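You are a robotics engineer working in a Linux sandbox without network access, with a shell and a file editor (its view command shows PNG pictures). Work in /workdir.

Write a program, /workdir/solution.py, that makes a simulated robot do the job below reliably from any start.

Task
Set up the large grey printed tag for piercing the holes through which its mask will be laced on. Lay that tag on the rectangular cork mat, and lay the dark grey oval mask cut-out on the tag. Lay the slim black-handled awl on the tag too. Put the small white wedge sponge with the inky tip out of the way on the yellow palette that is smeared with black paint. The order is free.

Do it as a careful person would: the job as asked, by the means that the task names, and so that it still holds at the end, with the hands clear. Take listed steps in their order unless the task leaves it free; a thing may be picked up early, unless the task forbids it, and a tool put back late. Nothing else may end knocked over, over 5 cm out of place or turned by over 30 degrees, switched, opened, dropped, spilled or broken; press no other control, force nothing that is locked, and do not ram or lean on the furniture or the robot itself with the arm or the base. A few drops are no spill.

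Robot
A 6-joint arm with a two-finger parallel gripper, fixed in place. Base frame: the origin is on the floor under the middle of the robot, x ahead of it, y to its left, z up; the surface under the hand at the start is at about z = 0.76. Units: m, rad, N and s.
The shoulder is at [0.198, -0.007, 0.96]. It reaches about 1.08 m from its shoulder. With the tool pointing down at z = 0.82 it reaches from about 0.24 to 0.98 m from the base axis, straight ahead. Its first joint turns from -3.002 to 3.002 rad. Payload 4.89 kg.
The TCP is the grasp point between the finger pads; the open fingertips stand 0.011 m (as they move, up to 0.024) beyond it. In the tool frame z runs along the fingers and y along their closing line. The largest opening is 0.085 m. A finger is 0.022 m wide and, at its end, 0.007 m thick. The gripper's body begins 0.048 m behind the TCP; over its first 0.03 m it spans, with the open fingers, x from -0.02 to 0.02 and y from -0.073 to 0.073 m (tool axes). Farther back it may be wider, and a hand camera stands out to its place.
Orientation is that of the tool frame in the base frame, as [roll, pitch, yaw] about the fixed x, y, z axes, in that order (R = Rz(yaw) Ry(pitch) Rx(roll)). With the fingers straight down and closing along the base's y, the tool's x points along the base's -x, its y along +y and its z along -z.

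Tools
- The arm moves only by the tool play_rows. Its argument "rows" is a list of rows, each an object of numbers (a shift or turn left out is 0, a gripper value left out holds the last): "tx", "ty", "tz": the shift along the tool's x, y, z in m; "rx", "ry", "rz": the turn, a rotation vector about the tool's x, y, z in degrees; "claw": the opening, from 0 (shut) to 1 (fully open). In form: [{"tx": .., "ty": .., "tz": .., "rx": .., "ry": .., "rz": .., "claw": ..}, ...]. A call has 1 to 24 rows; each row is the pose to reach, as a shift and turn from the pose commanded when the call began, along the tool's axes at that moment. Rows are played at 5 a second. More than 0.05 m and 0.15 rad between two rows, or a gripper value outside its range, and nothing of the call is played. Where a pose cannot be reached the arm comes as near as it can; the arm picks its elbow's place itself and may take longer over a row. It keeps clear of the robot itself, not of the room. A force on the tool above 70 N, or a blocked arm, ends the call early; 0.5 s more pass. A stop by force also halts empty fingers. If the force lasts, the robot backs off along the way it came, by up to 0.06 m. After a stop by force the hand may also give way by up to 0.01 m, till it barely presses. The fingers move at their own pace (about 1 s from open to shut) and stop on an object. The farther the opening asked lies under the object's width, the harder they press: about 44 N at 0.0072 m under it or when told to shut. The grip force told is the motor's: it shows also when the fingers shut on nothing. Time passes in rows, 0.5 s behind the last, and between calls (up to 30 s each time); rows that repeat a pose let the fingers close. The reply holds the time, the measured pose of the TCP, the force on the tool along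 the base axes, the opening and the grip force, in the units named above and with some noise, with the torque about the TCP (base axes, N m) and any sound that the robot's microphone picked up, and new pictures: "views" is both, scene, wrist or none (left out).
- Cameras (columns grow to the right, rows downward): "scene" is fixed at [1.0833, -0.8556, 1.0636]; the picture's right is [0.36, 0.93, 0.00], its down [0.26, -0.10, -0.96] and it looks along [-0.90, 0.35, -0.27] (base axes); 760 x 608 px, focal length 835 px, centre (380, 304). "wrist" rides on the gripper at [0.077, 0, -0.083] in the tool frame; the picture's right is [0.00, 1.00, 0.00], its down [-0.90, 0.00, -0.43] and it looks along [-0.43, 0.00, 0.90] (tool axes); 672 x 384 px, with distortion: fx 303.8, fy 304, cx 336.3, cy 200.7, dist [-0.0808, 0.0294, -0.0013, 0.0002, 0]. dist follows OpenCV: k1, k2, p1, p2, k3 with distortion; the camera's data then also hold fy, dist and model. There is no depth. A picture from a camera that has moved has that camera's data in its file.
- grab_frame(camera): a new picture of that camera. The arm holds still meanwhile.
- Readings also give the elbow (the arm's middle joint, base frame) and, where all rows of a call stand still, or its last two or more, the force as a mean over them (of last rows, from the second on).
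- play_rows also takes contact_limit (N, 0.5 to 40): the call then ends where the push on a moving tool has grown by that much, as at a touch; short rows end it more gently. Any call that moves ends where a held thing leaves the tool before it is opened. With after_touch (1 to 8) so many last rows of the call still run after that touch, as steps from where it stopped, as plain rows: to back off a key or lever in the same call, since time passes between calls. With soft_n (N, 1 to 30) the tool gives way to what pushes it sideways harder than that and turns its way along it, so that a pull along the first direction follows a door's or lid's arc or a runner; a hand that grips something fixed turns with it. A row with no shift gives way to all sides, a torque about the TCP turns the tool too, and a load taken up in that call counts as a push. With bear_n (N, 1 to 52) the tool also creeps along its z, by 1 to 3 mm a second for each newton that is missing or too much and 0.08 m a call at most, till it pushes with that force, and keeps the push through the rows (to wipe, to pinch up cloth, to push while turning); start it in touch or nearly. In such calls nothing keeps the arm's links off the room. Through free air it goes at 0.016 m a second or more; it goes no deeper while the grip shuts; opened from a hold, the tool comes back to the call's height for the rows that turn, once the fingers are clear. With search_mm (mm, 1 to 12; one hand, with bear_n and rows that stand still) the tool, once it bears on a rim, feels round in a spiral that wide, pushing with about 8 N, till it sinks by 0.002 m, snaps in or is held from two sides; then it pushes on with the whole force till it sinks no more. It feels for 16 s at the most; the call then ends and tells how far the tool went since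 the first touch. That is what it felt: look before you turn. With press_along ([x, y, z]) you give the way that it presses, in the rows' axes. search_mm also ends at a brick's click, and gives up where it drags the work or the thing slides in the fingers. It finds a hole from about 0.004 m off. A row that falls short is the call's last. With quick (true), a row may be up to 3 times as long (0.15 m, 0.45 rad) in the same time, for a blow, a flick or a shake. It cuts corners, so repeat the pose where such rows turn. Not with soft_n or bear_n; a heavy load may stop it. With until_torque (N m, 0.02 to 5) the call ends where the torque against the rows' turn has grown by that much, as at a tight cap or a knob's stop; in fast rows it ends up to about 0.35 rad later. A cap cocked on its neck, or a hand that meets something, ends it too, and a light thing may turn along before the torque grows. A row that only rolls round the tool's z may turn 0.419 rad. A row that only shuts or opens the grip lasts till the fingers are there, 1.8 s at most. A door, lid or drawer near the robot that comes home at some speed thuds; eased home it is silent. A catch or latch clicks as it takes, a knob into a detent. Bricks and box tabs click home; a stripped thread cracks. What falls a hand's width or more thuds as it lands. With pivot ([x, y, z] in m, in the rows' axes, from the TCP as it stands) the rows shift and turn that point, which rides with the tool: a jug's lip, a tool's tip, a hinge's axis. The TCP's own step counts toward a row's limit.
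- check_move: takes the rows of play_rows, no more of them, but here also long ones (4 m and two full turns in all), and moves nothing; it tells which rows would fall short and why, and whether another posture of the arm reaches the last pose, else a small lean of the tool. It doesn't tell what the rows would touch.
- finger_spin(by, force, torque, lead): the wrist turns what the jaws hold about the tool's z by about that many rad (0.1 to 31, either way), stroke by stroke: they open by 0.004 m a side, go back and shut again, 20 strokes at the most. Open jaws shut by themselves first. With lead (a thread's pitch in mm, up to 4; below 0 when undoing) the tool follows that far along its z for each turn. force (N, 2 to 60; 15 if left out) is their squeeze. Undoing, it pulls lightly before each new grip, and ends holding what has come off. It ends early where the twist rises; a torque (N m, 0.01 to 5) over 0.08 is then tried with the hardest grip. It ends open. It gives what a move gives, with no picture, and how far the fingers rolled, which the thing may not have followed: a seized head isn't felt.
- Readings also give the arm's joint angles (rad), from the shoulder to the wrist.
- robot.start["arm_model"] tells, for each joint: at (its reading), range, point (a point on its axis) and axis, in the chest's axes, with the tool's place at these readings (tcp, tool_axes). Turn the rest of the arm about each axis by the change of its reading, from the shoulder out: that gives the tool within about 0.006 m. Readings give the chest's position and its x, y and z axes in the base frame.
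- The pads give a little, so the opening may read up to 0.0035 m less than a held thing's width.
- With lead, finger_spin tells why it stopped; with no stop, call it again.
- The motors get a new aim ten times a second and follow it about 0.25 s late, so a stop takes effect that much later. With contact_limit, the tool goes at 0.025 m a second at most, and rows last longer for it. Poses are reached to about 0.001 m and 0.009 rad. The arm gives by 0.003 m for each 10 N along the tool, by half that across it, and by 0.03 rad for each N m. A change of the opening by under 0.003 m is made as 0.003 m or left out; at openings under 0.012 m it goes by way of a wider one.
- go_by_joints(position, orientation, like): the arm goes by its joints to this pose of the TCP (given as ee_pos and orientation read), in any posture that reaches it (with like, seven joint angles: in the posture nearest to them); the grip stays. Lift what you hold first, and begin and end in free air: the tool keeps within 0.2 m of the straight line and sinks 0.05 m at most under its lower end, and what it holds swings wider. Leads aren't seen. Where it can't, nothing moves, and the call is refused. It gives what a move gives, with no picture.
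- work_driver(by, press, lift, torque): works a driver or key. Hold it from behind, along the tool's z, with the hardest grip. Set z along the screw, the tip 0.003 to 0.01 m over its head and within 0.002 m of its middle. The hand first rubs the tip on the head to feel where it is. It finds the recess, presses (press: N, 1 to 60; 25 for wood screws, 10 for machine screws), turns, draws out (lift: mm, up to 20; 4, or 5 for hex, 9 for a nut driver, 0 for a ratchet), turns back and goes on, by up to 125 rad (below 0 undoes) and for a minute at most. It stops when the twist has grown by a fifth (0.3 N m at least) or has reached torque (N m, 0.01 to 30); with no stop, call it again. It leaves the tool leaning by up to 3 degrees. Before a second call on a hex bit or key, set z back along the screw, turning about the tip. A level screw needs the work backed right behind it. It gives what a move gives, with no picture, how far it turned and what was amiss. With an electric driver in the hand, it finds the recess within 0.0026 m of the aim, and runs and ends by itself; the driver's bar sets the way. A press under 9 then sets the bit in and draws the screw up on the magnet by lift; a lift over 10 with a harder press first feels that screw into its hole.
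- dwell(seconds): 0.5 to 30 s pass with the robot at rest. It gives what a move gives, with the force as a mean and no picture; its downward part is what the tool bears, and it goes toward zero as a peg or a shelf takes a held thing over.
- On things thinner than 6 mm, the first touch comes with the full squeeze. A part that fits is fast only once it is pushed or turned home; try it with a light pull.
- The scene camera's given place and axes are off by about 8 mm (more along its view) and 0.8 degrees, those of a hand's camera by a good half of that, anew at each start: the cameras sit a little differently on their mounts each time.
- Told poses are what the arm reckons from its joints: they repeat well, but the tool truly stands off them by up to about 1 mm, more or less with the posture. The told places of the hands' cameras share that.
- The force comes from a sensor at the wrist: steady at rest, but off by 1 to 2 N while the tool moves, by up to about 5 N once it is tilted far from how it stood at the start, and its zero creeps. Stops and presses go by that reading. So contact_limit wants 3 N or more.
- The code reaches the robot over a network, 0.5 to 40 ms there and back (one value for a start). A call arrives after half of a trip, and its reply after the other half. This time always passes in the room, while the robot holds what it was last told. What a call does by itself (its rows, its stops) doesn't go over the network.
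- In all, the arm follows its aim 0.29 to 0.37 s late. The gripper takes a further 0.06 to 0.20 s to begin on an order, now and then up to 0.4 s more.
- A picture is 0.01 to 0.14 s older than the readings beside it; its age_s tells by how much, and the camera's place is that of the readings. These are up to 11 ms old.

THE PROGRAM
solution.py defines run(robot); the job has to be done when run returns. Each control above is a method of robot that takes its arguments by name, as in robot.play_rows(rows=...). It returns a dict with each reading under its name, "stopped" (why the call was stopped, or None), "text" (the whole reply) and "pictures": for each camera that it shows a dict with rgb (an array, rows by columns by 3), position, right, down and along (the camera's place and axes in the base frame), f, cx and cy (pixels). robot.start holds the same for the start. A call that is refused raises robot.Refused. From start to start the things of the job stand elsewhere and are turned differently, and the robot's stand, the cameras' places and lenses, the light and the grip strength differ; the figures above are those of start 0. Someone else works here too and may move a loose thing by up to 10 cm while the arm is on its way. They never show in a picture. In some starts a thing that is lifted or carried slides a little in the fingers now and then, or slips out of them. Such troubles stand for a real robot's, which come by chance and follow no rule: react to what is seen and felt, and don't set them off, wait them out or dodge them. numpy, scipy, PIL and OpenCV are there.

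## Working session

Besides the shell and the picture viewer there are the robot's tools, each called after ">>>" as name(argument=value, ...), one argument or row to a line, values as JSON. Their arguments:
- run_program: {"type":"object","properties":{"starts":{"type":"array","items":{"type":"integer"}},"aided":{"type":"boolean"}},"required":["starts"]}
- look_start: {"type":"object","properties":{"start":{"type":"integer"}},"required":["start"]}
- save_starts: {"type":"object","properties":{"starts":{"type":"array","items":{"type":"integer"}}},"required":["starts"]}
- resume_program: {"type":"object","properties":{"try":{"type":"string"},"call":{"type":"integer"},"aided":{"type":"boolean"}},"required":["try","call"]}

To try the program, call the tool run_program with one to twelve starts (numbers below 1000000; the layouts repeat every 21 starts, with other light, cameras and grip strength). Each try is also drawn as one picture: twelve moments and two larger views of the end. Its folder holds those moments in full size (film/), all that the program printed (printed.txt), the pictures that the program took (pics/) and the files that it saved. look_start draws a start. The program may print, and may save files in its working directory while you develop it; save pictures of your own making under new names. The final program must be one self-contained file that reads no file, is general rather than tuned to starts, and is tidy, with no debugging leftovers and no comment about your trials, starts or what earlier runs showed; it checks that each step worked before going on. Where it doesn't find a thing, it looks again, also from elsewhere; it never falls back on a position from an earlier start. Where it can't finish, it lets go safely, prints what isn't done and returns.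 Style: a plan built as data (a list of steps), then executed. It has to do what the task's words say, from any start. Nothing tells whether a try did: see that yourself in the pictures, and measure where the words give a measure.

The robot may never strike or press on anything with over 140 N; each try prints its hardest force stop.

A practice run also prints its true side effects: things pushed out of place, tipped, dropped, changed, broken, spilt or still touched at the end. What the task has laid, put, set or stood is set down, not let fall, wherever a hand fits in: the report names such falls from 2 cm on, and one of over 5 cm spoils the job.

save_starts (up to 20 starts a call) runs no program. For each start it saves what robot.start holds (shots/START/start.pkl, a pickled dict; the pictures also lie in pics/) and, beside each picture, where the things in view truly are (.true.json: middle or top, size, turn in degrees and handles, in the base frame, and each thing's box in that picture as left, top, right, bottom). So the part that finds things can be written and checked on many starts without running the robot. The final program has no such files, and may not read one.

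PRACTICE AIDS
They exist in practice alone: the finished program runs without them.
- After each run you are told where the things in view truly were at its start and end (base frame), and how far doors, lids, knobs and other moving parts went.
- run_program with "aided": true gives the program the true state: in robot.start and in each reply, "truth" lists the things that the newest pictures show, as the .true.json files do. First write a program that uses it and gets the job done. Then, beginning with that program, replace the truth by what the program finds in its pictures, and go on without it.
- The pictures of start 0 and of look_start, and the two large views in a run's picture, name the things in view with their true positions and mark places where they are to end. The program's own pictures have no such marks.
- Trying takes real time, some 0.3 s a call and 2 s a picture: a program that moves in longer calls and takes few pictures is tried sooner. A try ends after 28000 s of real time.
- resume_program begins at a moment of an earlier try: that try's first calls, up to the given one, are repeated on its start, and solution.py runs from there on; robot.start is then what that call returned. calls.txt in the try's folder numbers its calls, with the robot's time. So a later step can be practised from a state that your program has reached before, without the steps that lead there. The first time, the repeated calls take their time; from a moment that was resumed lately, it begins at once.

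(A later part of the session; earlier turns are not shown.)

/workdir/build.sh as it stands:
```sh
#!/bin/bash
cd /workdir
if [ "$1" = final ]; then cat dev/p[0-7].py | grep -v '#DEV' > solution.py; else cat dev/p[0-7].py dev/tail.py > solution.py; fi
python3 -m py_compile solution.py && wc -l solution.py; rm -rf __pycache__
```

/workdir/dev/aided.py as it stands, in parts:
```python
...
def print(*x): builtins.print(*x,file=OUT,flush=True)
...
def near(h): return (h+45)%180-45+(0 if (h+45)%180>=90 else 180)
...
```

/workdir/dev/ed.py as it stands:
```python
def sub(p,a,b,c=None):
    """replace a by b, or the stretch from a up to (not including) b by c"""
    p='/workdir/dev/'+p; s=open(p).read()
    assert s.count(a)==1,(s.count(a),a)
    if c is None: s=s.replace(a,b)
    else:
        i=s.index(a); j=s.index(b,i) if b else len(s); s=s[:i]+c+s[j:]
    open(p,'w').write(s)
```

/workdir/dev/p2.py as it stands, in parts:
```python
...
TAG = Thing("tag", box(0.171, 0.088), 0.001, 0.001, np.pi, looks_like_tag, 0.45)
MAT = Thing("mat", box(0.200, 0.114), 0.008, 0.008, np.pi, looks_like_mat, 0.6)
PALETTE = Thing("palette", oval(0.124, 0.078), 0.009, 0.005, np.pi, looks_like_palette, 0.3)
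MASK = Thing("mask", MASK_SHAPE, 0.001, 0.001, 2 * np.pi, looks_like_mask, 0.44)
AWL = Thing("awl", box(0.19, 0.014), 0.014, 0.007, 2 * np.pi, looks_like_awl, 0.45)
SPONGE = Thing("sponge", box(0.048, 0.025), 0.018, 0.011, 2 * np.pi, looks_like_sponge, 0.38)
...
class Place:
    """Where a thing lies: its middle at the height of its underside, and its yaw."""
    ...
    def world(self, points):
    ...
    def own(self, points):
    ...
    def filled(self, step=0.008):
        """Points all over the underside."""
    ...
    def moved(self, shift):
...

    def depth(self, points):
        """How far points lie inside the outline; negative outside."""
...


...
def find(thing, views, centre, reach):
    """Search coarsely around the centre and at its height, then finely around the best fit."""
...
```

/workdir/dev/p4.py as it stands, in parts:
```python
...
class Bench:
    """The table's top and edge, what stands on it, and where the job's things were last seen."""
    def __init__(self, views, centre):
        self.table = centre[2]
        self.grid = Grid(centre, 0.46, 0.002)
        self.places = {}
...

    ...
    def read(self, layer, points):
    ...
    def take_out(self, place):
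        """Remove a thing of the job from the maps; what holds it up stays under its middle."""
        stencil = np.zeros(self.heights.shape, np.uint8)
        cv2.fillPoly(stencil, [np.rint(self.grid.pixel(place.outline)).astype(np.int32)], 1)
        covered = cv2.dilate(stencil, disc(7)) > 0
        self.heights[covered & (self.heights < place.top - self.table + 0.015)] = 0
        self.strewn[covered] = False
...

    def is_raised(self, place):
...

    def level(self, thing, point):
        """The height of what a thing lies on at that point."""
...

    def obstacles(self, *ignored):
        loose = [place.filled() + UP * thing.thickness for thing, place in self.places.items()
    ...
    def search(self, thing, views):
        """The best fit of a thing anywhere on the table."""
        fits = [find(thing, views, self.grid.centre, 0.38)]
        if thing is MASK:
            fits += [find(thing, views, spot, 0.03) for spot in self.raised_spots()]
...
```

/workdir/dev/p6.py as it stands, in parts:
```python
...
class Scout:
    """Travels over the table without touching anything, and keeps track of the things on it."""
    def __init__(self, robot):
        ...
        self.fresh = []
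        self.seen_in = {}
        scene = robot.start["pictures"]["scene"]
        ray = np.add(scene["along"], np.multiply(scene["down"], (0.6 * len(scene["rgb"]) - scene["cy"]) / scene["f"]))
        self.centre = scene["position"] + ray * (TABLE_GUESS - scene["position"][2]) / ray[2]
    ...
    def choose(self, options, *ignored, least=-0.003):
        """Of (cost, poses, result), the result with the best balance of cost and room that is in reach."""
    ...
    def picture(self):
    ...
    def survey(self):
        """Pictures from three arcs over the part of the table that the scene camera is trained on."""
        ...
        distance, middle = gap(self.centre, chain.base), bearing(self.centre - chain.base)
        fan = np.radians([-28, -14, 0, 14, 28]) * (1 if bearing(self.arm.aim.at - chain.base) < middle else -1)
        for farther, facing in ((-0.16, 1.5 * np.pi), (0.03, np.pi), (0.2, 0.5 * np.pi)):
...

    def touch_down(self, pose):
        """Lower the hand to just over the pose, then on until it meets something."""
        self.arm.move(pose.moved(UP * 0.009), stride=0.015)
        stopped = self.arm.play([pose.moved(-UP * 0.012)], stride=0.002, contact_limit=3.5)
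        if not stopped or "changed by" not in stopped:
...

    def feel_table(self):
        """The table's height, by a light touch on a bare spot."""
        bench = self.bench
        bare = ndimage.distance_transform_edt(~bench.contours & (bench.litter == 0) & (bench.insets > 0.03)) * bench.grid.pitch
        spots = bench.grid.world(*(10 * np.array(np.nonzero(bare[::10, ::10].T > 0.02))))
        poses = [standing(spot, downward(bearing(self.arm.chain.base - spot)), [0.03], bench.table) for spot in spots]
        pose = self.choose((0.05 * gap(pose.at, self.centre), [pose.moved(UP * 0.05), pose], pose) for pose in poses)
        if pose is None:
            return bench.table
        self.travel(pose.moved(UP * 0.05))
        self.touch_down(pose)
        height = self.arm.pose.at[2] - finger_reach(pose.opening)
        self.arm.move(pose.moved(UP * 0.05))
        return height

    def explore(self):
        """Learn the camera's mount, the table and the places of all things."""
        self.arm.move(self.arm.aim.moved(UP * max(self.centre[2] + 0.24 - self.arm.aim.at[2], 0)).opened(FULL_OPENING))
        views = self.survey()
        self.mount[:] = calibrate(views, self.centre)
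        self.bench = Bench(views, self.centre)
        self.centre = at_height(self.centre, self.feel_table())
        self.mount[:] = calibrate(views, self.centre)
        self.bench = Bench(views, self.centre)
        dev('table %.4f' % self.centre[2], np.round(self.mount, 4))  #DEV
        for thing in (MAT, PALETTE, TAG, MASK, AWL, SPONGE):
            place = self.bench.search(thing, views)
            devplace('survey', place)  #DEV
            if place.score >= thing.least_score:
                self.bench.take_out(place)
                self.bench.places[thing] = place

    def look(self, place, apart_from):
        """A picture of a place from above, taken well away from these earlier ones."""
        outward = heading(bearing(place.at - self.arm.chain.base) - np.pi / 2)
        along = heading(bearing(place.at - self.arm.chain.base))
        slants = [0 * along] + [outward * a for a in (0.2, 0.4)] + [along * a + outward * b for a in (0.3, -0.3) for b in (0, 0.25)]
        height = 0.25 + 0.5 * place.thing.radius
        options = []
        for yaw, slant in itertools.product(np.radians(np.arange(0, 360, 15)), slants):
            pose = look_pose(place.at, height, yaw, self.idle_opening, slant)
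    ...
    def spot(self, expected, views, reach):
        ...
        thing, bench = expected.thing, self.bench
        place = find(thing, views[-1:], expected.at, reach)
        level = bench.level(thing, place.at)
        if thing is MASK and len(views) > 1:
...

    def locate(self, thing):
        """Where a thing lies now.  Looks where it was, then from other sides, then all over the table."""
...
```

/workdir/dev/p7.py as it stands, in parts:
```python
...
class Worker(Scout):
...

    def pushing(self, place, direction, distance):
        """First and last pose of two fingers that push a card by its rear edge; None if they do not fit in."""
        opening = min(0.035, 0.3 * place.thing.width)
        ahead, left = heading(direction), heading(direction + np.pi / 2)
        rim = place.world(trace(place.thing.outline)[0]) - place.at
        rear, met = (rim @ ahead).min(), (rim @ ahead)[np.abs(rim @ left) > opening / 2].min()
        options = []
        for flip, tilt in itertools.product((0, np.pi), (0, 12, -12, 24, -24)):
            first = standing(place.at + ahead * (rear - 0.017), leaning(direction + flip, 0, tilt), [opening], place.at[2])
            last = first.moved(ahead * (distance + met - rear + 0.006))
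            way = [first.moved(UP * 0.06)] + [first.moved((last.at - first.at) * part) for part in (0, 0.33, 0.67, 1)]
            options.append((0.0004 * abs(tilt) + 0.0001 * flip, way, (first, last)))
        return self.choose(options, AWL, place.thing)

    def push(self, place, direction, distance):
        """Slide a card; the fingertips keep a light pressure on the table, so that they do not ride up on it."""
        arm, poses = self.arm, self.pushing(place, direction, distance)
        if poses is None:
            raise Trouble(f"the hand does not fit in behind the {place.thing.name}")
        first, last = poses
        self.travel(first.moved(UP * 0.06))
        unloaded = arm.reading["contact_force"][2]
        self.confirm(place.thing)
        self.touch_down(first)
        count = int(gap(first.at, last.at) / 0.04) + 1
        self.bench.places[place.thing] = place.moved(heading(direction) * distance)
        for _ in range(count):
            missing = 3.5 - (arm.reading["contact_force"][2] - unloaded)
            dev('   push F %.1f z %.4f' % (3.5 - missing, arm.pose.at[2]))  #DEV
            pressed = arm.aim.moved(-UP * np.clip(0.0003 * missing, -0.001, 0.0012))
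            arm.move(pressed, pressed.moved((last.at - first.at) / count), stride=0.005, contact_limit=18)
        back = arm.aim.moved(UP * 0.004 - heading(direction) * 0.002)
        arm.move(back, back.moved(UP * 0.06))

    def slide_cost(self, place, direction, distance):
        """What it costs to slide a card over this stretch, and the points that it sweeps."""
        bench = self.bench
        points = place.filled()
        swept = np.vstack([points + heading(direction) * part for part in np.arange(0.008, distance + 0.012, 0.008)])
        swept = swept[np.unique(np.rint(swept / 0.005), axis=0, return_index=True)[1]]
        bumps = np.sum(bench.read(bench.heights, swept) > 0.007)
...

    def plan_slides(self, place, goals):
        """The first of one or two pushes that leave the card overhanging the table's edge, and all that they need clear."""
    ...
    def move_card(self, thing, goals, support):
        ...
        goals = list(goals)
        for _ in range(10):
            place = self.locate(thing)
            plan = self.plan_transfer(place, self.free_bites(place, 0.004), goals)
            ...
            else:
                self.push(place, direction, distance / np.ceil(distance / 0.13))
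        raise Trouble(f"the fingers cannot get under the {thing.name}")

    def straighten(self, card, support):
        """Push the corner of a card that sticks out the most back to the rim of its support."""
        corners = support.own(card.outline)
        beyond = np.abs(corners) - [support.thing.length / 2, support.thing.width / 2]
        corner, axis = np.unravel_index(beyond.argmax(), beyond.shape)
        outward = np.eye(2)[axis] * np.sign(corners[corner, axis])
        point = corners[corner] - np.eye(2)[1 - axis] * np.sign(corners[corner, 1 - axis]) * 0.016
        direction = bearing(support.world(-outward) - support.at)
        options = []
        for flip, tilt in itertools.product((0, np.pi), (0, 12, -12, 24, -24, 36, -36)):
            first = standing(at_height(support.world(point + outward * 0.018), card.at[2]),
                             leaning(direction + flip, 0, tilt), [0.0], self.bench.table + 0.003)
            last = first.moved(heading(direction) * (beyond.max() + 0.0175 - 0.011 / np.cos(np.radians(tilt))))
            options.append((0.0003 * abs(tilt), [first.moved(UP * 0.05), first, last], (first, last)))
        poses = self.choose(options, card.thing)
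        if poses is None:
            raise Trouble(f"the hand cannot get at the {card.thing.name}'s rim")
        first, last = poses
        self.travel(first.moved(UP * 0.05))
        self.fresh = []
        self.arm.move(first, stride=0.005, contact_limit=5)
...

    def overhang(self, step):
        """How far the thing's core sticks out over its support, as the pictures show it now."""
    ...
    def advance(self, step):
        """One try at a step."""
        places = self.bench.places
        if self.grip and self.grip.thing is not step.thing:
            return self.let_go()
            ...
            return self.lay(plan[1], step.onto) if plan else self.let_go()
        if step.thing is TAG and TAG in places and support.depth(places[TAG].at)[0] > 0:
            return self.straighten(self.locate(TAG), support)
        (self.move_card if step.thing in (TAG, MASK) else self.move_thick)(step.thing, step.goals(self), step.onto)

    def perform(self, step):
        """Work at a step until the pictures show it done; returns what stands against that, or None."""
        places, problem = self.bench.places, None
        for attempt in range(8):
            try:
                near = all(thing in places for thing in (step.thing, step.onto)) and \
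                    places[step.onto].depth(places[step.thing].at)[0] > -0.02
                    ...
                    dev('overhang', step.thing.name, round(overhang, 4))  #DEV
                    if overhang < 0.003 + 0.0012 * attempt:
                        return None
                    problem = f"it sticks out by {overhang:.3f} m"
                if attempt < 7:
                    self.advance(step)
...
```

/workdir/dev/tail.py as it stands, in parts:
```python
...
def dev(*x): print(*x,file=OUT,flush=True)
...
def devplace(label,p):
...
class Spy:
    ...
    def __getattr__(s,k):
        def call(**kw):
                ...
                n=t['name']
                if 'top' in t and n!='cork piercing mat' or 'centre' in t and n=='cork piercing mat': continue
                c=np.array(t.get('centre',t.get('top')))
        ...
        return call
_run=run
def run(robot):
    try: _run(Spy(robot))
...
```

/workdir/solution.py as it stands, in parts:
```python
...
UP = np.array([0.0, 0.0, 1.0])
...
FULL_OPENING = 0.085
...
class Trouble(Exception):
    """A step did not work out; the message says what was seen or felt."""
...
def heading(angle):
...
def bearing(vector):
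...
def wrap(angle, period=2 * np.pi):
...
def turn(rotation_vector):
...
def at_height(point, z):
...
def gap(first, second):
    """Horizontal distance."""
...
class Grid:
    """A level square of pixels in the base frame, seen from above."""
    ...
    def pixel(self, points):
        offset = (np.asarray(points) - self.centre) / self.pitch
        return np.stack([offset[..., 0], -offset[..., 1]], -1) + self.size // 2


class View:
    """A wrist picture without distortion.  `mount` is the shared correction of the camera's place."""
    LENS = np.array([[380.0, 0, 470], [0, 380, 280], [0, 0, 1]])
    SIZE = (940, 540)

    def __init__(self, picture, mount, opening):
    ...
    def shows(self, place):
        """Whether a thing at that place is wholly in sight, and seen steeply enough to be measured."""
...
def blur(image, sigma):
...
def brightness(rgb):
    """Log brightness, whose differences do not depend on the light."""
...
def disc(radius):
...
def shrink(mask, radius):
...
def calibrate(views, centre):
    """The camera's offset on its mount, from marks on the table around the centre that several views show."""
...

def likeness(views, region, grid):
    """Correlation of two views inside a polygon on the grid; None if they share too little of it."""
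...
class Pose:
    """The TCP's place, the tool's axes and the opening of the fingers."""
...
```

```bash
cd /workdir && python3 - <<'E'
exec(open('/workdir/dev/ed.py').read())
# likeness with slack
sub('p1.py','def likeness(views, region, grid):','','''def likeness(views, region, grid, slack=0):
    """Correlation of two views inside a polygon, give or take some pixels; None if they share too little of it."""
    inside = grid.stencil(region, 0.005)
    layers = [view.level(grid) for view in views]
    shared = inside & shrink(layers[0][1] & layers[1][1], 0.006 / grid.pitch)
    if shared.sum() < 0.2 * inside.sum():
        return None
    first, second = (blur(light, 1) - blur(light, 4) for light in (brightness(rgb) for rgb, _ in layers))
    shifts = itertools.product(range(-slack, slack + 1), repeat=2)
    return max(float(np.corrcoef(first[shared], np.roll(second, shift, (0, 1))[shared])[0, 1]) for shift in shifts)
''')
sub('p1.py','''        return np.stack([offset[..., 0], -offset[..., 1]], -1) + self.size // 2
''','''        return np.stack([offset[..., 0], -offset[..., 1]], -1) + self.size // 2

    def stencil(self, polygon, margin):
        """Which pixels lie inside the polygon or within the margin of it."""
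        inside = np.zeros((self.size, self.size), np.uint8)
        cv2.fillPoly(inside, [np.rint(self.pixel(polygon)).astype(np.int32)], 1)
        return cv2.dilate(inside, disc(margin / self.pitch)) > 0
''')
sub('p4.py','        stencil = np.zeros','        self.heights[covered','        covered = self.grid.stencil(place.outline, 0.014)\n')
sub('p4.py','Grid(centre, 0.46, 0.002)','Grid(centre, 0.54, 0.002)')
sub('p4.py','    def level(self','    def obstacles','''    def supports(self, thing):
        """The places of the things that this one may lie on."""
        under = {TAG: [MAT], MASK: [TAG, MAT], AWL: [TAG, MAT], SPONGE: [PALETTE, TAG, MAT]}.get(thing, [])
        return [self.places[other] for other in under if other in self.places]

    def level(self, thing, point):
        """The height of what a thing lies on at that point."""
        return max([self.table] + [place.top for place in self.supports(thing) if place.depth(point)[0] > 0])

    def taken(self, points, *ignored):
        """Which of the points on the table are covered by something."""
        covered = (self.read(self.litter, points) > 0.5) | (self.read(self.heights, points) > 0.007)
        for thing, place in self.places.items():
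            if thing not in ignored:
                covered |= place.depth(points) > -0.004
        return covered

''')
sub('p4.py','''        fits = [find(thing, views, self.grid.centre, 0.38)]
''','''        fits = [find(thing, views, self.grid.centre, 0.46)]
        fits += [find(thing, views, at_height(under.at, under.top), under.thing.radius) for under in self.supports(thing)]
''')
sub('p6.py','np.radians([-28, -14, 0, 14, 28])','np.radians(np.linspace(-35, 35, 6))')
sub('p6.py','    def feel_table(self):','    def look(self','''    def feel_table(self):
        """The table's height, by a light touch on a bare spot; a second spot is tried if the first one surprises."""
        bench, touched = self.bench, []
        bare = ndimage.distance_transform_edt(~bench.contours & (bench.litter == 0) & (bench.insets > 0.03)) * bench.grid.pitch
        spots = bench.grid.world(*(10 * np.array(np.nonzero(bare[::10, ::10].T > 0.02))))
        for _ in range(2):
            poses = [standing(spot, downward(bearing(self.arm.chain.base - spot)), [0.03], bench.table + 0.015)
                     for spot in spots if all(gap(spot, other) > 0.1 for other in touched)]
            pose = self.choose((0.05 * gap(pose.at, self.centre), [pose.moved(UP * 0.04), pose], pose) for pose in poses)
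            if pose is None:
                break
            self.travel(pose.moved(UP * 0.04))
            self.touch_down(pose, 0.03)
            touched.append(self.arm.pose.at - UP * finger_reach(pose.opening))
            self.arm.move(pose.moved(UP * 0.04))
            if abs(touched[0][2] - bench.table) < 0.002:
                break
        return min((point[2] for point in touched), default=bench.table)

    def chart(self, views):
        """Map the table anew and search it for the things whose places are not known."""
        known, self.bench = self.bench.places, Bench(views, self.centre)
        for thing in (MAT, PALETTE, TAG, MASK, AWL, SPONGE):
            place = known.get(thing) or self.bench.search(thing, views)
            devplace('survey', place)  #DEV
            if thing in known or place.score >= 0.8 * thing.least_score:
                self.bench.take_out(place)
                self.bench.places[thing] = place

    def explore(self):
        """Learn the camera's mount, the table and the places of all things."""
        self.arm.move(self.arm.raised(self.arm.aim, self.centre[2] + 0.24)[0].opened(FULL_OPENING))
        views = self.survey()
        self.mount[:] = calibrate(views, self.centre)
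        self.bench = Bench(views, self.centre)
        self.centre = at_height(self.centre, self.feel_table())
        self.mount[:] = calibrate(views, self.centre)
        dev('table %.4f' % self.centre[2], np.round(self.mount, 4))  #DEV
        self.chart(views)

''')
sub('p6.py','''    def touch_down(self, pose):''','''    def touch_down(self, pose, deeper=0.012):''')
sub('p6.py','pose.moved(-UP * 0.012)], stride=0.002','pose.moved(-UP * deeper)], stride=0.002')
sub('p6.py','''        place = find(thing, views[-1:], expected.at, reach)
''','''        near, far = (find(thing, views[-1:], expected.at, radius) for radius in (0.012, reach))
        place = near if near.is_like(expected, 0.01) and near.score > 0.8 * far.score else far
''')
sub('p2.py','''    def depth(self, points):''','''    def is_like(self, other, distance):
        """Whether both lie alike, within this distance at the middle and twice that at the ends."""
        return gap(self.at, other.at) < distance and abs(wrap(self.yaw - other.yaw, np.pi)) * self.thing.radius < 2 * distance

    def depth(self, points):''')
sub('p6.py','    def locate(self, thing):','','''    def follow(self, expected):
        """A thing's place from a picture that shows all of it; looks from up to four sides.  None if it is not there."""
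        thing, views, known = expected.thing, [], expected
        for attempt in range(4):
            reusable = [view for view in self.fresh if not views and view.shows(expected)]
            views.append(reusable[-1] if reusable else self.look(expected, views))
            if thing is MASK and attempt == 0 and self.bench.is_raised(expected):
                views.append(self.look(expected, views))
            place = self.spot(expected, views, 0.13 if attempt < 2 else 0.2)
            unmoved = place.is_like(known, 0.01)
            if place.score >= thing.least_score * (0.7 if unmoved else 1):
                if views[-1].shows(place) and (unmoved or thing is not MASK or len(views) > 1):
                    self.seen_in[thing] = views[-1]
                    return place
                expected = place
        return None

    def locate(self, thing):
        """Where a thing lies now.  Looks where it was, then from other sides, then all over the table."""
        place = self.follow(self.bench.places[thing]) if thing in self.bench.places else None
        if place is None:
            self.bench.places.pop(thing, None)
            self.chart(self.survey())
            place = self.follow(self.bench.places[thing]) if thing in self.bench.places else None
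        if place is None:
            raise Trouble(f"the {thing.name} is nowhere to be seen")
        self.bench.places[thing] = place
        return place

    def confirm(self, thing):
        """A last look before touching: raises Trouble if the thing seems moved, unless that just proved wrong."""
        place, doubted = self.bench.places[thing], self.doubted.pop(thing, None)
        grid = Grid(place.at + UP * thing.rise, thing.radius + 0.02, 0.001)
        alike = likeness([self.seen_in[thing], self.picture()], place.outline, grid, slack=2)
        dev('confirm', thing.name, alike and round(alike, 2))  #DEV
        self.fresh = []
        if alike is not None and alike < 0.4 and not (doubted and doubted.is_like(place, 0.004)):
            self.doubted[thing] = place
            raise Trouble(f"the {thing.name} has been moved")
''')
sub('p6.py','''        self.seen_in = {}
''','''        self.seen_in = {}
        self.doubted = {}
''')
# pushes and drags
sub('p7.py','    def pushing(self','    def plan_slides','''    def pushing(self, place, direction, distance):
        """The stroke that slides a card: behind its rear edge, or on its face if it is too thin or something is there."""
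        opening = min(0.035, 0.3 * place.thing.width)
        ahead, left = heading(direction), heading(direction + np.pi / 2)
        rear = ((place.outline - place.at) @ ahead).min()
        behind = np.array([place.at + ahead * (rear - back) + left * aside for back in (0.01, 0.03) for aside in (-0.025, 0, 0.025)])
        styles = [(0.01, 0.4 * rear, distance, 10)]
        if place.thing is TAG and place.at[2] < self.bench.table + 0.004 and not self.bench.taken(behind, TAG).any():
            styles.append((0, rear - 0.017, distance + 0.006, 3.5))
        options = []
        for (cost, begin, length, force), flip, tilt in itertools.product(styles, (0, np.pi), (0, 12, -12, 24, -24)):
            first = standing(place.at + ahead * begin, leaning(direction + flip, 0, tilt), [opening], place.at[2])
            way = [first.moved(UP * 0.06)] + [first.moved(ahead * length * part) for part in (0, 0.33, 0.67, 1)]
            options.append((cost + 0.0004 * abs(tilt) + 0.0001 * flip, way, (first, ahead * length, force)))
        return self.choose(options, AWL, place.thing)

    def stroke(self, thing, first, shift, force):
        """Move the fingertips along the table with a steady force on it, so that they neither ride up nor slip."""
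        arm = self.arm
        self.travel(first.moved(UP * 0.06))
        unloaded = arm.reading["contact_force"][2]
        self.confirm(thing)
        self.touch_down(first)
        count = int(np.linalg.norm(shift) / 0.04) + 1
        for _ in range(count):
            missing = force - (arm.reading["contact_force"][2] - unloaded)
            dev('   push F %.1f z %.4f' % (force - missing, arm.pose.at[2]))  #DEV
            pressed = arm.aim.moved(-UP * np.clip(0.0003 * missing, -0.001, 0.00035 * force))
            arm.move(pressed, pressed.moved(shift / count), stride=0.005, contact_limit=force + 14)
            self.bench.places[thing] = self.bench.places[thing].moved(shift / count)
        lifted = arm.aim.moved(UP * 0.006 - 0.001 * shift / np.linalg.norm(shift))
        arm.move(lifted, lifted.moved(UP * 0.06))

    def slide_cost(self, place, direction, distance):
        """What it costs to slide a card over this stretch, and the points that it sweeps."""
        bench = self.bench
        points = place.filled()
        swept = np.vstack([points + heading(direction) * part for part in np.arange(0.008, distance + 0.012, 0.008)])
        swept = swept[np.unique(np.rint(swept / 0.005), axis=0, return_index=True)[1]]
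        swept = swept[place.depth(swept) < 0.002]
        bumps = bench.read(bench.heights, swept) > 0.007
        for thing in {MAT, PALETTE, TAG} - {place.thing} & set(bench.places):
            bumps |= bench.places[thing].depth(swept) > 0
        return 1 + distance / 0.2 + bench.read(bench.litter, swept).sum() / 15 + bumps.sum() / 3, swept

''')
sub('p7.py','''                self.push(place, direction, distance / np.ceil(distance / 0.13))
''','''                stretch = distance / np.ceil(distance / 0.13)
                self.stroke(thing, *(self.pushing(place, direction, stretch) or self.pushing(place, direction, distance)))
''')
sub('p7.py','        for _ in range(10):\n','        for _ in range(12):\n')
sub('p7.py','    def straighten(','    def overhang','''    def straighten(self, card, support):
        """Push the corner of a card that sticks out the most back to the rim of its support."""
        corners = support.own(card.outline)
        beyond = np.abs(corners) - [support.thing.length / 2, support.thing.width / 2]
        options = []
        for corner, axis in zip(*np.nonzero(beyond > 0.3 * beyond.max())):
            outward, sideways = np.eye(2)[[axis, 1 - axis]] * np.sign(corners[corner])
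            point = support.world(corners[corner] - sideways * 0.012 + outward * 0.018)
            direction = bearing(support.world(-outward) - support.at)
            for flip, tilt in itertools.product((0, np.pi), (0, 12, -12, 24, -24, 36, -36)):
                first = standing(at_height(point, card.at[2]), leaning(direction + flip, 0, tilt), [0.012], self.bench.table)
                shift = heading(direction) * min(beyond[corner, axis] + 0.017 - 0.011 / np.cos(np.radians(tilt)), 0.07)
                cost = 0.0003 * abs(tilt) + 0.5 * (beyond.max() - beyond[corner, axis])
                options.append((cost, [first.moved(UP * 0.06), first, first.moved(shift)], (first, shift, 2.5)))
        stroke = self.choose(options, card.thing)
        if stroke is None:
            raise Trouble(f"the hand cannot get at the {card.thing.name}'s rim")
        self.stroke(card.thing, *stroke)

''')
sub('p7.py','''        if step.thing is TAG and TAG in places and support.depth(places[TAG].at)[0] > 0:
            return self.straighten(self.locate(TAG), support)
''','''        if step.thing is TAG and support.depth(self.locate(TAG).filled()).max() > 0.02:
            return self.straighten(self.bench.places[TAG], support)
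''')
sub('p7.py','''        """One try at a step."""
        places = self.bench.places
''','''        """One try at a step."""
''')
sub('p7.py','''        places, problem = self.bench.places, None
        for attempt in range(8):
            try:
''','''        problem = None
        for attempt in range(10):
            try:
                places = self.bench.places
''')
sub('p7.py','if attempt < 7:','if attempt < 9:')
sub('p7.py','0.003 + 0.0012 * attempt','0.003 + 0.001 * attempt')
s=open('/workdir/dev/tail.py').read()
s=s.replace("_run=run\n",'''DROP={}; SHOVE=False
exec(open('/workdir/dev/hooks.py').read()) if False else None
#HOOKS
_run=run
''').replace("exec(open('/workdir/dev/hooks.py').read()) if False else None\n","")
s=s.replace("if 'top' in t and n!=","if n=='blank tag' or 'top' in t and n!=")
open('/workdir/dev/tail.py','w').write(s)
open('/workdir/dev/hooks.py','w').write('''
RNG=None
def rng(w):
    global RNG
    if RNG is None: RNG=np.random.default_rng(int(abs(w.robot.start['pictures']['scene']['position'][0])*1e7)+SEED)
    return RNG
_travel=Scout.travel
def travel(self,goal):
    if self.grip and self.grip.thing.name in DROP:
        lo,hi=DROP.pop(self.grip.thing.name); f=rng(self).uniform(lo,hi); dev('TEST drop at %.2f'%f)
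        arm=self.arm; mv=arm.move
        def part(*way,**k):
            mv(*way[:max(1,int(len(way)*f))],**k); o=arm.aim
            arm.play([o.opened(0.05)]*4)
            if not isinstance(self.grip,Pinch):
                arm.play([arm.aim.moved(-arm.aim.axes[:,2]*0.05)],quick=True,stride=0.1)
            arm.play([arm.aim.opened(0)]*3)
            raise Trouble('test: the held thing left the tool')
        arm.move=part
        try: _travel(self,goal)
        finally: del arm.move
    _travel(self,goal)
Scout.travel=travel
_explore=Scout.explore
def explore(self):
    _explore(self)
    if SHOVE:
        p=self.bench.places[TAG]; r=rng(self)
        while 1:
            sh=heading(r.uniform(0,6.28))*r.uniform(0.05,0.11); a=r.uniform(-1,1)*SHOVE
            q=Place(TAG,p.at+sh,p.yaw+a)
            if not self.bench.taken(q.filled(),TAG).any(): break
        dev('TEST shove',np.round(sh,3),round(np.degrees(a)))
        first=standing(p.at,downward(p.yaw+np.pi/2),[0.08],p.at[2])
        if not self.arm.chain.reaches(first): first=standing(p.at,downward(p.yaw-np.pi/2),[0.08],p.at[2])
        self.travel(first.moved(UP*0.06)); self.touch_down(first); o=self.arm.aim.moved(-UP*0.004)
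        self.arm.move(o,Pose(o.at+sh,turn(UP*a)@o.axes,o.opening),stride=0.004,swing=0.03); self.arm.move(self.arm.aim.moved(UP*0.07))
Scout.explore=explore
''')
open('/workdir/build.sh','w').write('''#!/bin/bash
cd /workdir
if [ "$1" = final ]; then cat dev/p[0-7].py | grep -v '#DEV' > solution.py; else
 cat dev/p[0-7].py dev/tail.py > solution.py
 if [ -n "$1" ]; then (echo "SEED=0"; cat dev/hooks.py; echo "$1") >> solution.py; fi
fi
python3 -m py_compile solution.py && wc -l solution.py; rm -rf __pycache__
''')
E
./build.sh "DROP={'tag':(0.15,0.9),'mask':(0.1,0.8),'sponge':(0.2,0.9)}"
```

```text
1578 solution.py
```

>>> run_program(
  starts=[130,131,132,133],
  aided=true,
)

```text
start 130: the program ran to its end; ended at 1299 s after 465 calls; force stops 0; side effects: none; picture: runs/020_start130/film.png
truly, at the start (base frame, m): printed tag middle [0.42, -0.517, 0.761], turned -137.0 degrees; cork piercing mat top [0.665, -0.615, 0.768], turned -135.0 degrees; mask cut-out middle [0.424, -0.665, 0.804], turned -135.0 degrees; awl middle [0.151, -0.5, 0.767], turned -118.0 degrees; wedge sponge middle [0.23, -0.588, 0.767]; paint palette middle [0.3, -0.761, 0.765], turned -135.0 degrees; leaf stencil middle [0.52, -0.366, 0.761], its own corners [[0.53, -0.233, 0.761], [0.413, -0.285, 0.761], [0.509, -0.499, 0.76], [0.626, -0.447, 0.761]], 100% lying open; short eyelash yarn middle [0.327, -0.628, 0.761]; painted sheet middle [0.537, -0.284, 0.76], its own corners [[0.517, -0.165, 0.76], [0.418, -0.264, 0.76], [0.558, -0.404, 0.761], [0.657, -0.305, 0.76]], 100% lying open; coffee mug middle [0.222, -0.712, 0.81], turned -127.0 degrees; thread spool middle [0.424, -0.665, 0.782], turned -135.0 degrees; cord offcut middle [0.339, -0.701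, 0.761]; brick stencil middle [0.598, -0.444, 0.76], its own corners [[0.597, -0.37, 0.76], [0.546, -0.391, 0.76], [0.598, -0.519, 0.76], [0.649, -0.498, 0.76]], 100% lying open; lid middle [0.648, -0.454, 0.818], turned 15.0 degrees; small glue bottle middle [0.639, -0.368, 0.768], turned -66.0 degrees; long eyelash yarn middle [0.338, -0.733, 0.761]
truly, at the end (base frame, m): printed tag middle [0.666, -0.597, 0.769], turned -43.0 degrees; cork piercing mat top [0.663, -0.608, 0.768], turned -136.0 degrees; mask cut-out middle [0.134, -0.46, 0.761], turned 173.0 degrees; awl middle [0.674, -0.589, 0.776], turned 47.0 degrees; wedge sponge middle [0.307, -0.751, 0.775]; paint palette middle [0.3, -0.761, 0.765], turned -135.0 degrees; coffee mug middle [0.222, -0.712, 0.81], turned -127.0 degrees; plastic spatula middle [0.238, -0.765, 0.764], turned -135.0 degrees; plastic cup middle [0.183, -0.821, 0.797], turned -135.0 degrees; rinse jar middle [0.245, -0.859, 0.813], turned -135.0 degrees; plastic card middle [0.292, -0.788, 0.767], turned -135.0 degrees; long eyelash yarn middle [0.338, -0.733, 0.761]; cord offcut middle [0.339, -0.701, 0.761]; short eyelash yarn middle [0.327, -0.628, 0.761]; computer mouse middle [0.106, -0.76, 0.773], turned -135.0 degrees; thread spool middle [0.421, -0.662, 0.782], turned -135.0 degrees
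truly, parts that move: rubber roller turns from 0 (shut) to 360 (open) degrees: -0 at the start, -0 to -0 on the way, -0 at the end; punch pin slides from 0 (shut) to 6 (open) mm: -0 at the start, -0 to -0 on the way, -0 at the end; punch lever turns from 0 (shut) to 24 (open) degrees: -0 at the start, -0 to -0 on the way, -0 at the end; binder clip handle turns from 0 (shut) to 32 (open) degrees: -0 at the start, -0 to -0 on the way, -0 at the end
Not done: lay the mask on the tag (the arm fell short).

start 131: the program ran to its end; ended at 890 s after 287 calls; force stops 0; side effects: none; picture: runs/020_start131/film.png
truly, at the start (base frame, m): printed tag middle [0.42, -0.517, 0.761], turned -137.0 degrees; cork piercing mat top [0.665, -0.615, 0.768], turned -135.0 degrees; mask cut-out middle [0.424, -0.665, 0.804], turned -135.0 degrees; awl middle [0.121, -0.589, 0.767], turned -69.0 degrees; wedge sponge middle [0.23, -0.588, 0.767]; paint palette middle [0.3, -0.761, 0.765], turned -135.0 degrees; ink roller middle [0.041, -0.647, 0.77], turned -135.0 degrees; rubber roller middle [0.073, -0.679, 0.777], turned to -0.0 degrees (shut 0.0, open 360.0); coffee mug middle [0.223, -0.712, 0.81], turned -127.0 degrees; computer mouse middle [0.106, -0.76, 0.773], turned -135.0 degrees; plastic cup middle [0.183, -0.821, 0.797], turned -135.0 degrees; plastic spatula middle [0.238, -0.765, 0.764], turned -135.0 degrees; short eyelash yarn middle [0.327, -0.628, 0.761]; rinse jar middle [0.245, -0.859, 0.813], turned -135.0 degrees; plastic card middle [0.292, -0.788, 0.767], turned -135.0 degrees; long eyelash yarn middle [0.338, -0.733, 0.761]
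truly, at the end (base frame, m): printed tag middle [0.315, -0.327, 0.761], turned -83.0 degrees; cork piercing mat top [0.665, -0.615, 0.768], turned -135.0 degrees; mask cut-out middle [0.424, -0.665, 0.804], turned -135.0 degrees; awl middle [0.125, -0.544, 0.767], turned 36.0 degrees; wedge sponge middle [0.303, -0.752, 0.775]; paint palette middle [0.3, -0.761, 0.765], turned -135.0 degrees; coffee mug middle [0.223, -0.712, 0.81], turned -127.0 degrees; rinse jar middle [0.245, -0.859, 0.813], turned -135.0 degrees; plastic cup middle [0.183, -0.821, 0.797], turned -135.0 degrees; plastic spatula middle [0.238, -0.765, 0.764], turned -135.0 degrees; plastic card middle [0.292, -0.788, 0.767], turned -135.0 degrees; long eyelash yarn middle [0.338, -0.733, 0.761]; cord offcut middle [0.342, -0.702, 0.761]; computer mouse middle [0.106, -0.76, 0.773], turned -135.0 degrees; short eyelash yarn middle [0.327, -0.628, 0.761]; rubber roller middle [0.073, -0.679, 0.777], turned to -0.0 degrees (shut 0.0, open 360.0)
truly, parts that move: rubber roller turns from 0 (shut) to 360 (open) degrees: -0 at the start, -0 to -0 on the way, -0 at the end; punch lever turns from 0 (shut) to 24 (open) degrees: -0 at the start, -0 to -0 on the way, -0 at the end; punch pin slides from 0 (shut) to 6 (open) mm: -0 at the start, -0 to -0 on the way, -0 at the end
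Not done: lay the tag on the mat (the arm fell short).
Not done: lay the mask on the tag (its support is not in place).
Not done: lay the awl on the tag (its support is not in place).

start 132: the program ran to its end; ended at 918 s after 337 calls; force stops 1, the hardest at 70 N; side effects: none; picture: runs/020_start132/film.png
truly, at the start (base frame, m): printed tag middle [0.455, -0.482, 0.761], turned -137.0 degrees; cork piercing mat top [0.7, -0.58, 0.768], turned -135.0 degrees; mask cut-out middle [0.46, -0.629, 0.804], turned -135.0 degrees; awl middle [0.196, -0.468, 0.767], turned 33.0 degrees; wedge sponge middle [0.265, -0.553, 0.767]; paint palette middle [0.336, -0.725, 0.765], turned -135.0 degrees; rubber roller middle [0.109, -0.643, 0.777], turned to -0.0 degrees (shut 0.0, open 360.0); ink roller middle [0.077, -0.611, 0.77], turned -135.0 degrees; coffee mug middle [0.258, -0.677, 0.81], turned -127.0 degrees; computer mouse middle [0.141, -0.725, 0.773], turned -135.0 degrees; plastic cup middle [0.218, -0.786, 0.797], turned -135.0 degrees; plastic spatula middle [0.274, -0.73, 0.764], turned -135.0 degrees; rinse jar middle [0.28, -0.823, 0.813], turned -135.0 degrees; short eyelash yarn middle [0.362, -0.593, 0.761]; plastic card middle [0.328, -0.752, 0.767], turned -135.0 degrees; cord offcut middle [0.374, -0.666, 0.761]
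truly, at the end (base frame, m): printed tag middle [0.703, -0.584, 0.769], turned -46.0 degrees; cork piercing mat top [0.7, -0.58, 0.768], turned -135.0 degrees; mask cut-out middle [0.129, -0.471, 0.761], turned -109.0 degrees; awl middle [0.71, -0.576, 0.776], turned 44.0 degrees; wedge sponge middle [0.347, -0.721, 0.775]; paint palette middle [0.336, -0.725, 0.765], turned -135.0 degrees; coffee mug middle [0.258, -0.677, 0.81], turned -127.0 degrees; plastic spatula middle [0.274, -0.73, 0.764], turned -135.0 degrees; plastic cup middle [0.218, -0.786, 0.797], turned -135.0 degrees; rinse jar middle [0.28, -0.823, 0.813], turned -135.0 degrees; plastic card middle [0.328, -0.752, 0.767], turned -135.0 degrees; long eyelash yarn middle [0.373, -0.697, 0.761]; cord offcut middle [0.374, -0.666, 0.761]; short eyelash yarn middle [0.362, -0.593, 0.761]; computer mouse middle [0.141, -0.725, 0.773], turned -135.0 degrees; thread spool middle [0.458, -0.627, 0.782], turned -135.0 degrees
truly, parts that move: rubber roller turns from 0 (shut) to 360 (open) degrees: -0 at the start, -0 to -0 on the way, -0 at the end; punch lever turns from 0 (shut) to 24 (open) degrees: -0 at the start, -0 to -0 on the way, -0 at the end; binder clip handle turns from 0 (shut) to 32 (open) degrees: -0 at the start, -0 to -0 on the way, -0 at the end; punch pin slides from 0 (shut) to 6 (open) mm: -0 at the start, -0 to -0 on the way, -0 at the end
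Not done: lay the mask on the tag (the arm fell short).

start 133: the program ran to its end; ended at 720 s after 237 calls; force stops 0; side effects: leaf stencil was pushed out of place; picture: runs/020_start133/film.png
truly, at the start (base frame, m): printed tag middle [0.42, -0.517, 0.761], turned -137.0 degrees; cork piercing mat top [0.665, -0.615, 0.768], turned -135.0 degrees; mask cut-out middle [0.424, -0.665, 0.804], turned -135.0 degrees; awl middle [0.189, -0.462, 0.767], turned -121.0 degrees; wedge sponge middle [0.23, -0.588, 0.767]; paint palette middle [0.3, -0.761, 0.765], turned -135.0 degrees; ink roller middle [0.041, -0.647, 0.77], turned -135.0 degrees; rubber roller middle [0.073, -0.679, 0.777], turned to -0.0 degrees (shut 0.0, open 360.0); coffee mug middle [0.223, -0.712, 0.81], turned -127.0 degrees; short eyelash yarn middle [0.327, -0.628, 0.761]; computer mouse middle [0.106, -0.76, 0.773], turned -135.0 degrees; plastic spatula middle [0.238, -0.765, 0.764], turned -135.0 degrees; plastic cup middle [0.183, -0.821, 0.797], turned -135.0 degrees; long eyelash yarn middle [0.338, -0.733, 0.761]; thread spool middle [0.424, -0.665, 0.782], turned -135.0 degrees
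truly, at the end (base frame, m): printed tag middle [0.217, -0.413, 0.761], turned -98.0 degrees; cork piercing mat top [0.665, -0.615, 0.768], turned -135.0 degrees; mask cut-out middle [0.424, -0.665, 0.804], turned -135.0 degrees; awl middle [0.186, -0.581, 0.767], turned -121.0 degrees; wedge sponge middle [0.308, -0.751, 0.775]; paint palette middle [0.3, -0.761, 0.765], turned -135.0 degrees; coffee mug middle [0.223, -0.712, 0.81], turned -127.0 degrees; plastic spatula middle [0.238, -0.765, 0.764], turned -135.0 degrees; plastic card middle [0.292, -0.788, 0.767], turned -135.0 degrees; plastic cup middle [0.183, -0.821, 0.797], turned -135.0 degrees; rinse jar middle [0.245, -0.859, 0.813], turned -135.0 degrees; long eyelash yarn middle [0.338, -0.733, 0.761]; cord offcut middle [0.339, -0.701, 0.761]; short eyelash yarn middle [0.325, -0.625, 0.761]; computer mouse middle [0.106, -0.76, 0.773], turned -135.0 degrees; thread spool middle [0.424, -0.665, 0.782], turned -135.0 degrees
truly, parts that move: rubber roller turns from 0 (shut) to 360 (open) degrees: -0 at the start, -0 to -0 on the way, -0 at the end; binder clip handle turns from 0 (shut) to 32 (open) degrees: -0 at the start, -0 to -0 on the way, -0 at the end; punch lever turns from 0 (shut) to 24 (open) degrees: -0 at the start, -0 to -0 on the way, -0 at the end; punch pin slides from 0 (shut) to 6 (open) mm: -0 at the start, -0 to -0 on the way, -0 at the end
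Not done: lay the tag on the mat (the arm fell short).
Not done: lay the mask on the tag (its support is not in place).
Not done: lay the awl on the tag (its support is not in place).
```

```bash
cd /workdir; cat > dev/story.py <<'E'
import sys,glob,re
for d in sorted(glob.glob('/workdir/runs/'+sys.argv[1]+'*')):
    print('###',d[14:]); last=None; n=0
    a,b=(int(sys.argv[2]),int(sys.argv[3])) if len(sys.argv)>2 else (0,999)
    for l in open(d+'/out.txt').read().replace('np.float64','').split('\n'):
        if re.match(r'  pic|   push F|  survey|  spot|over |travel|confirm|touch|table|took',l): continue
        l=re.sub(r' +',' ',l); l=re.sub(r'\[moved call (\d+)\] (.*?) \[.*-> ',r'c\1 \2 ',l).replace(' None None','').replace('; the commanded pose is now the measured one','')
        if l!=last and a<=n<b: print(l[:140])
        n+=l!=last; last=l
E
python3 dev/story.py 020_start131 0 50;python3 dev/story.py 020_start133 8 45
```

```text
### 020_start131
== lay the sponge on the palette t=73.5
plan sponge room 0.0138 cost 0.0048 grip cost 0.0048
TEST drop at 0.79
TROUBLE test: the held thing left the tool
 c58 wedge sponge [ 0.33 -0.694 0.768]
TROUBLE the sponge is no longer in the fingers
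overhang sponge 0.0398
plan sponge room 0.0140 cost 0.0036 grip cost 0.0024
 c71 wedge sponge [ 0.302 -0.751 0.801]
 c78 wedge sponge [ 0.303 -0.752 0.775]
overhang sponge -0.021
== lay the tag on the mat t=171.7
slides cost 2.0 [(133, (0.205))]
 c92 printed tag [ 0.339 -0.452 0.761] -137.0 0
slides cost 1.5 [(133, (0.105))]
 c102 printed tag [ 0.267 -0.375 0.761] -136.0 0
plan tag room 0.0140 cost 0.0025 bite 223 -0.049 -1 lay -45
TEST drop at 0.62
TROUBLE test: the held thing left the tool
 c116 printed tag [ 0.504 -0.538 0.761] -85.0 0
slides cost 7.0 [(185, (0.44))]
plan awl room 0.0140 cost 0.0101 grip cost 0.0000
 c137 awl [ 0.275 -0.458 0.767] 1.0 27
slides cost 6.7 [(185, (0.44))]
 c152 printed tag [ 0.398 -0.549 0.761] -85.0 0
 c152 leaf stencil [ 0.496 -0.376 0.761]
slides cost 3.4 [(185, 0.06), (95, (0.23))]
plan awl room 0.0140 cost 0.0082 grip cost 0.0000
 c168 awl [ 0.125 -0.544 0.767] 36.0 27
slides cost 3.4 [(185, 0.06), (95, (0.23))]
 c179 printed tag [ 0.338 -0.555 0.761] -84.0 0
slides cost 2.1 [(95, (0.23))]
 c191 printed tag [ 0.329 -0.451 0.761] -83.0 0
slides cost 1.5 [(96, (0.125))]
 c204 printed tag [ 0.315 -0.327 0.761] -83.0 0
plan tag room 0.0140 cost 0.0000 bite 6 0 -1 lay -135
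TROUBLE the arm fell short
plan tag room 0.0140 cost 0.0000 bite 6 0 -1 lay -135
TROUBLE the arm fell short
plan tag room 0.0140 cost 0.0000 bite 6 0 -1 lay -135
TROUBLE the arm fell short
plan tag room 0.0140 cost 0.0000 bite 6 0 -1 lay -135
TROUBLE the arm fell short
plan tag room 0.0140 cost 0.0000 bite 6 0 -1 lay -135
TROUBLE the arm fell short
plan tag room 0.0140 cost 0.0000 bite 6 0 -1 lay -135
TROUBLE the arm fell short
plan tag room 0.0140 cost 0.0000 bite 6 0 -1 lay -135
TROUBLE the arm fell short
plan tag room 0.0140 cost 0.0000 bite 6 0 -1 lay -135
### 020_start133
 c71 wedge sponge [ 0.308 -0.751 0.799]
 c78 wedge sponge [ 0.308 -0.751 0.775]
overhang sponge -0.0198
== lay the tag on the mat t=186.6
slides cost 2.0 [(133, (0.205))]
plan awl room 0.0140 cost 0.0048 grip cost 0.0000
 c101 awl [ 0.186 -0.581 0.767] -121.0 27
slides cost 2.0 [(133, (0.205))]
 c113 printed tag [ 0.349 -0.442 0.761] -137.0 0
slides cost 1.5 [(133, (0.1))]
 c125 printed tag [ 0.28 -0.369 0.761] -136.0 0
plan tag room 0.0140 cost 0.0025 bite 223 -0.049 -1 lay -45
TEST drop at 0.35
TROUBLE test: the held thing left the tool
 c139 printed tag [ 0.409 -0.454 0.761] -102.0 0
slides cost 2.4 [(168, (0.195))]
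 c153 printed tag [ 0.315 -0.434 0.761] -101.0 0
 c153 leaf stencil [ 0.446 -0.357 0.76 ]
slides cost 1.5 [(169, (0.1))]
 c165 printed tag [ 0.217 -0.413 0.761] -98.0 0
 c165 leaf stencil [ 0.343 -0.335 0.759]
plan tag room 0.0140 cost 0.0000 bite 352 0 -1 lay -135
TROUBLE the arm fell short
plan tag room 0.0140 cost 0.0000 bite 352 0 -1 lay -135
TROUBLE the arm fell short
plan tag room 0.0140 cost 0.0000 bite 352 0 -1 lay -135
TROUBLE the arm fell short
plan tag room 0.0140 cost 0.0000 bite 352 0 -1 lay -135
TROUBLE the arm fell short
plan tag room 0.0140 cost 0.0000 bite 352 0 -1 lay -135
TROUBLE the arm fell short
plan tag room 0.0140 cost 0.0000 bite 352 0 -1 lay -135
TROUBLE the arm fell short
plan tag room 0.0140 cost 0.0000 bite 352 0 -1 lay -135
TROUBLE the arm fell short
plan tag room 0.0140 cost 0.0000 bite 352 0 -1 lay -135
TROUBLE the arm fell short
```

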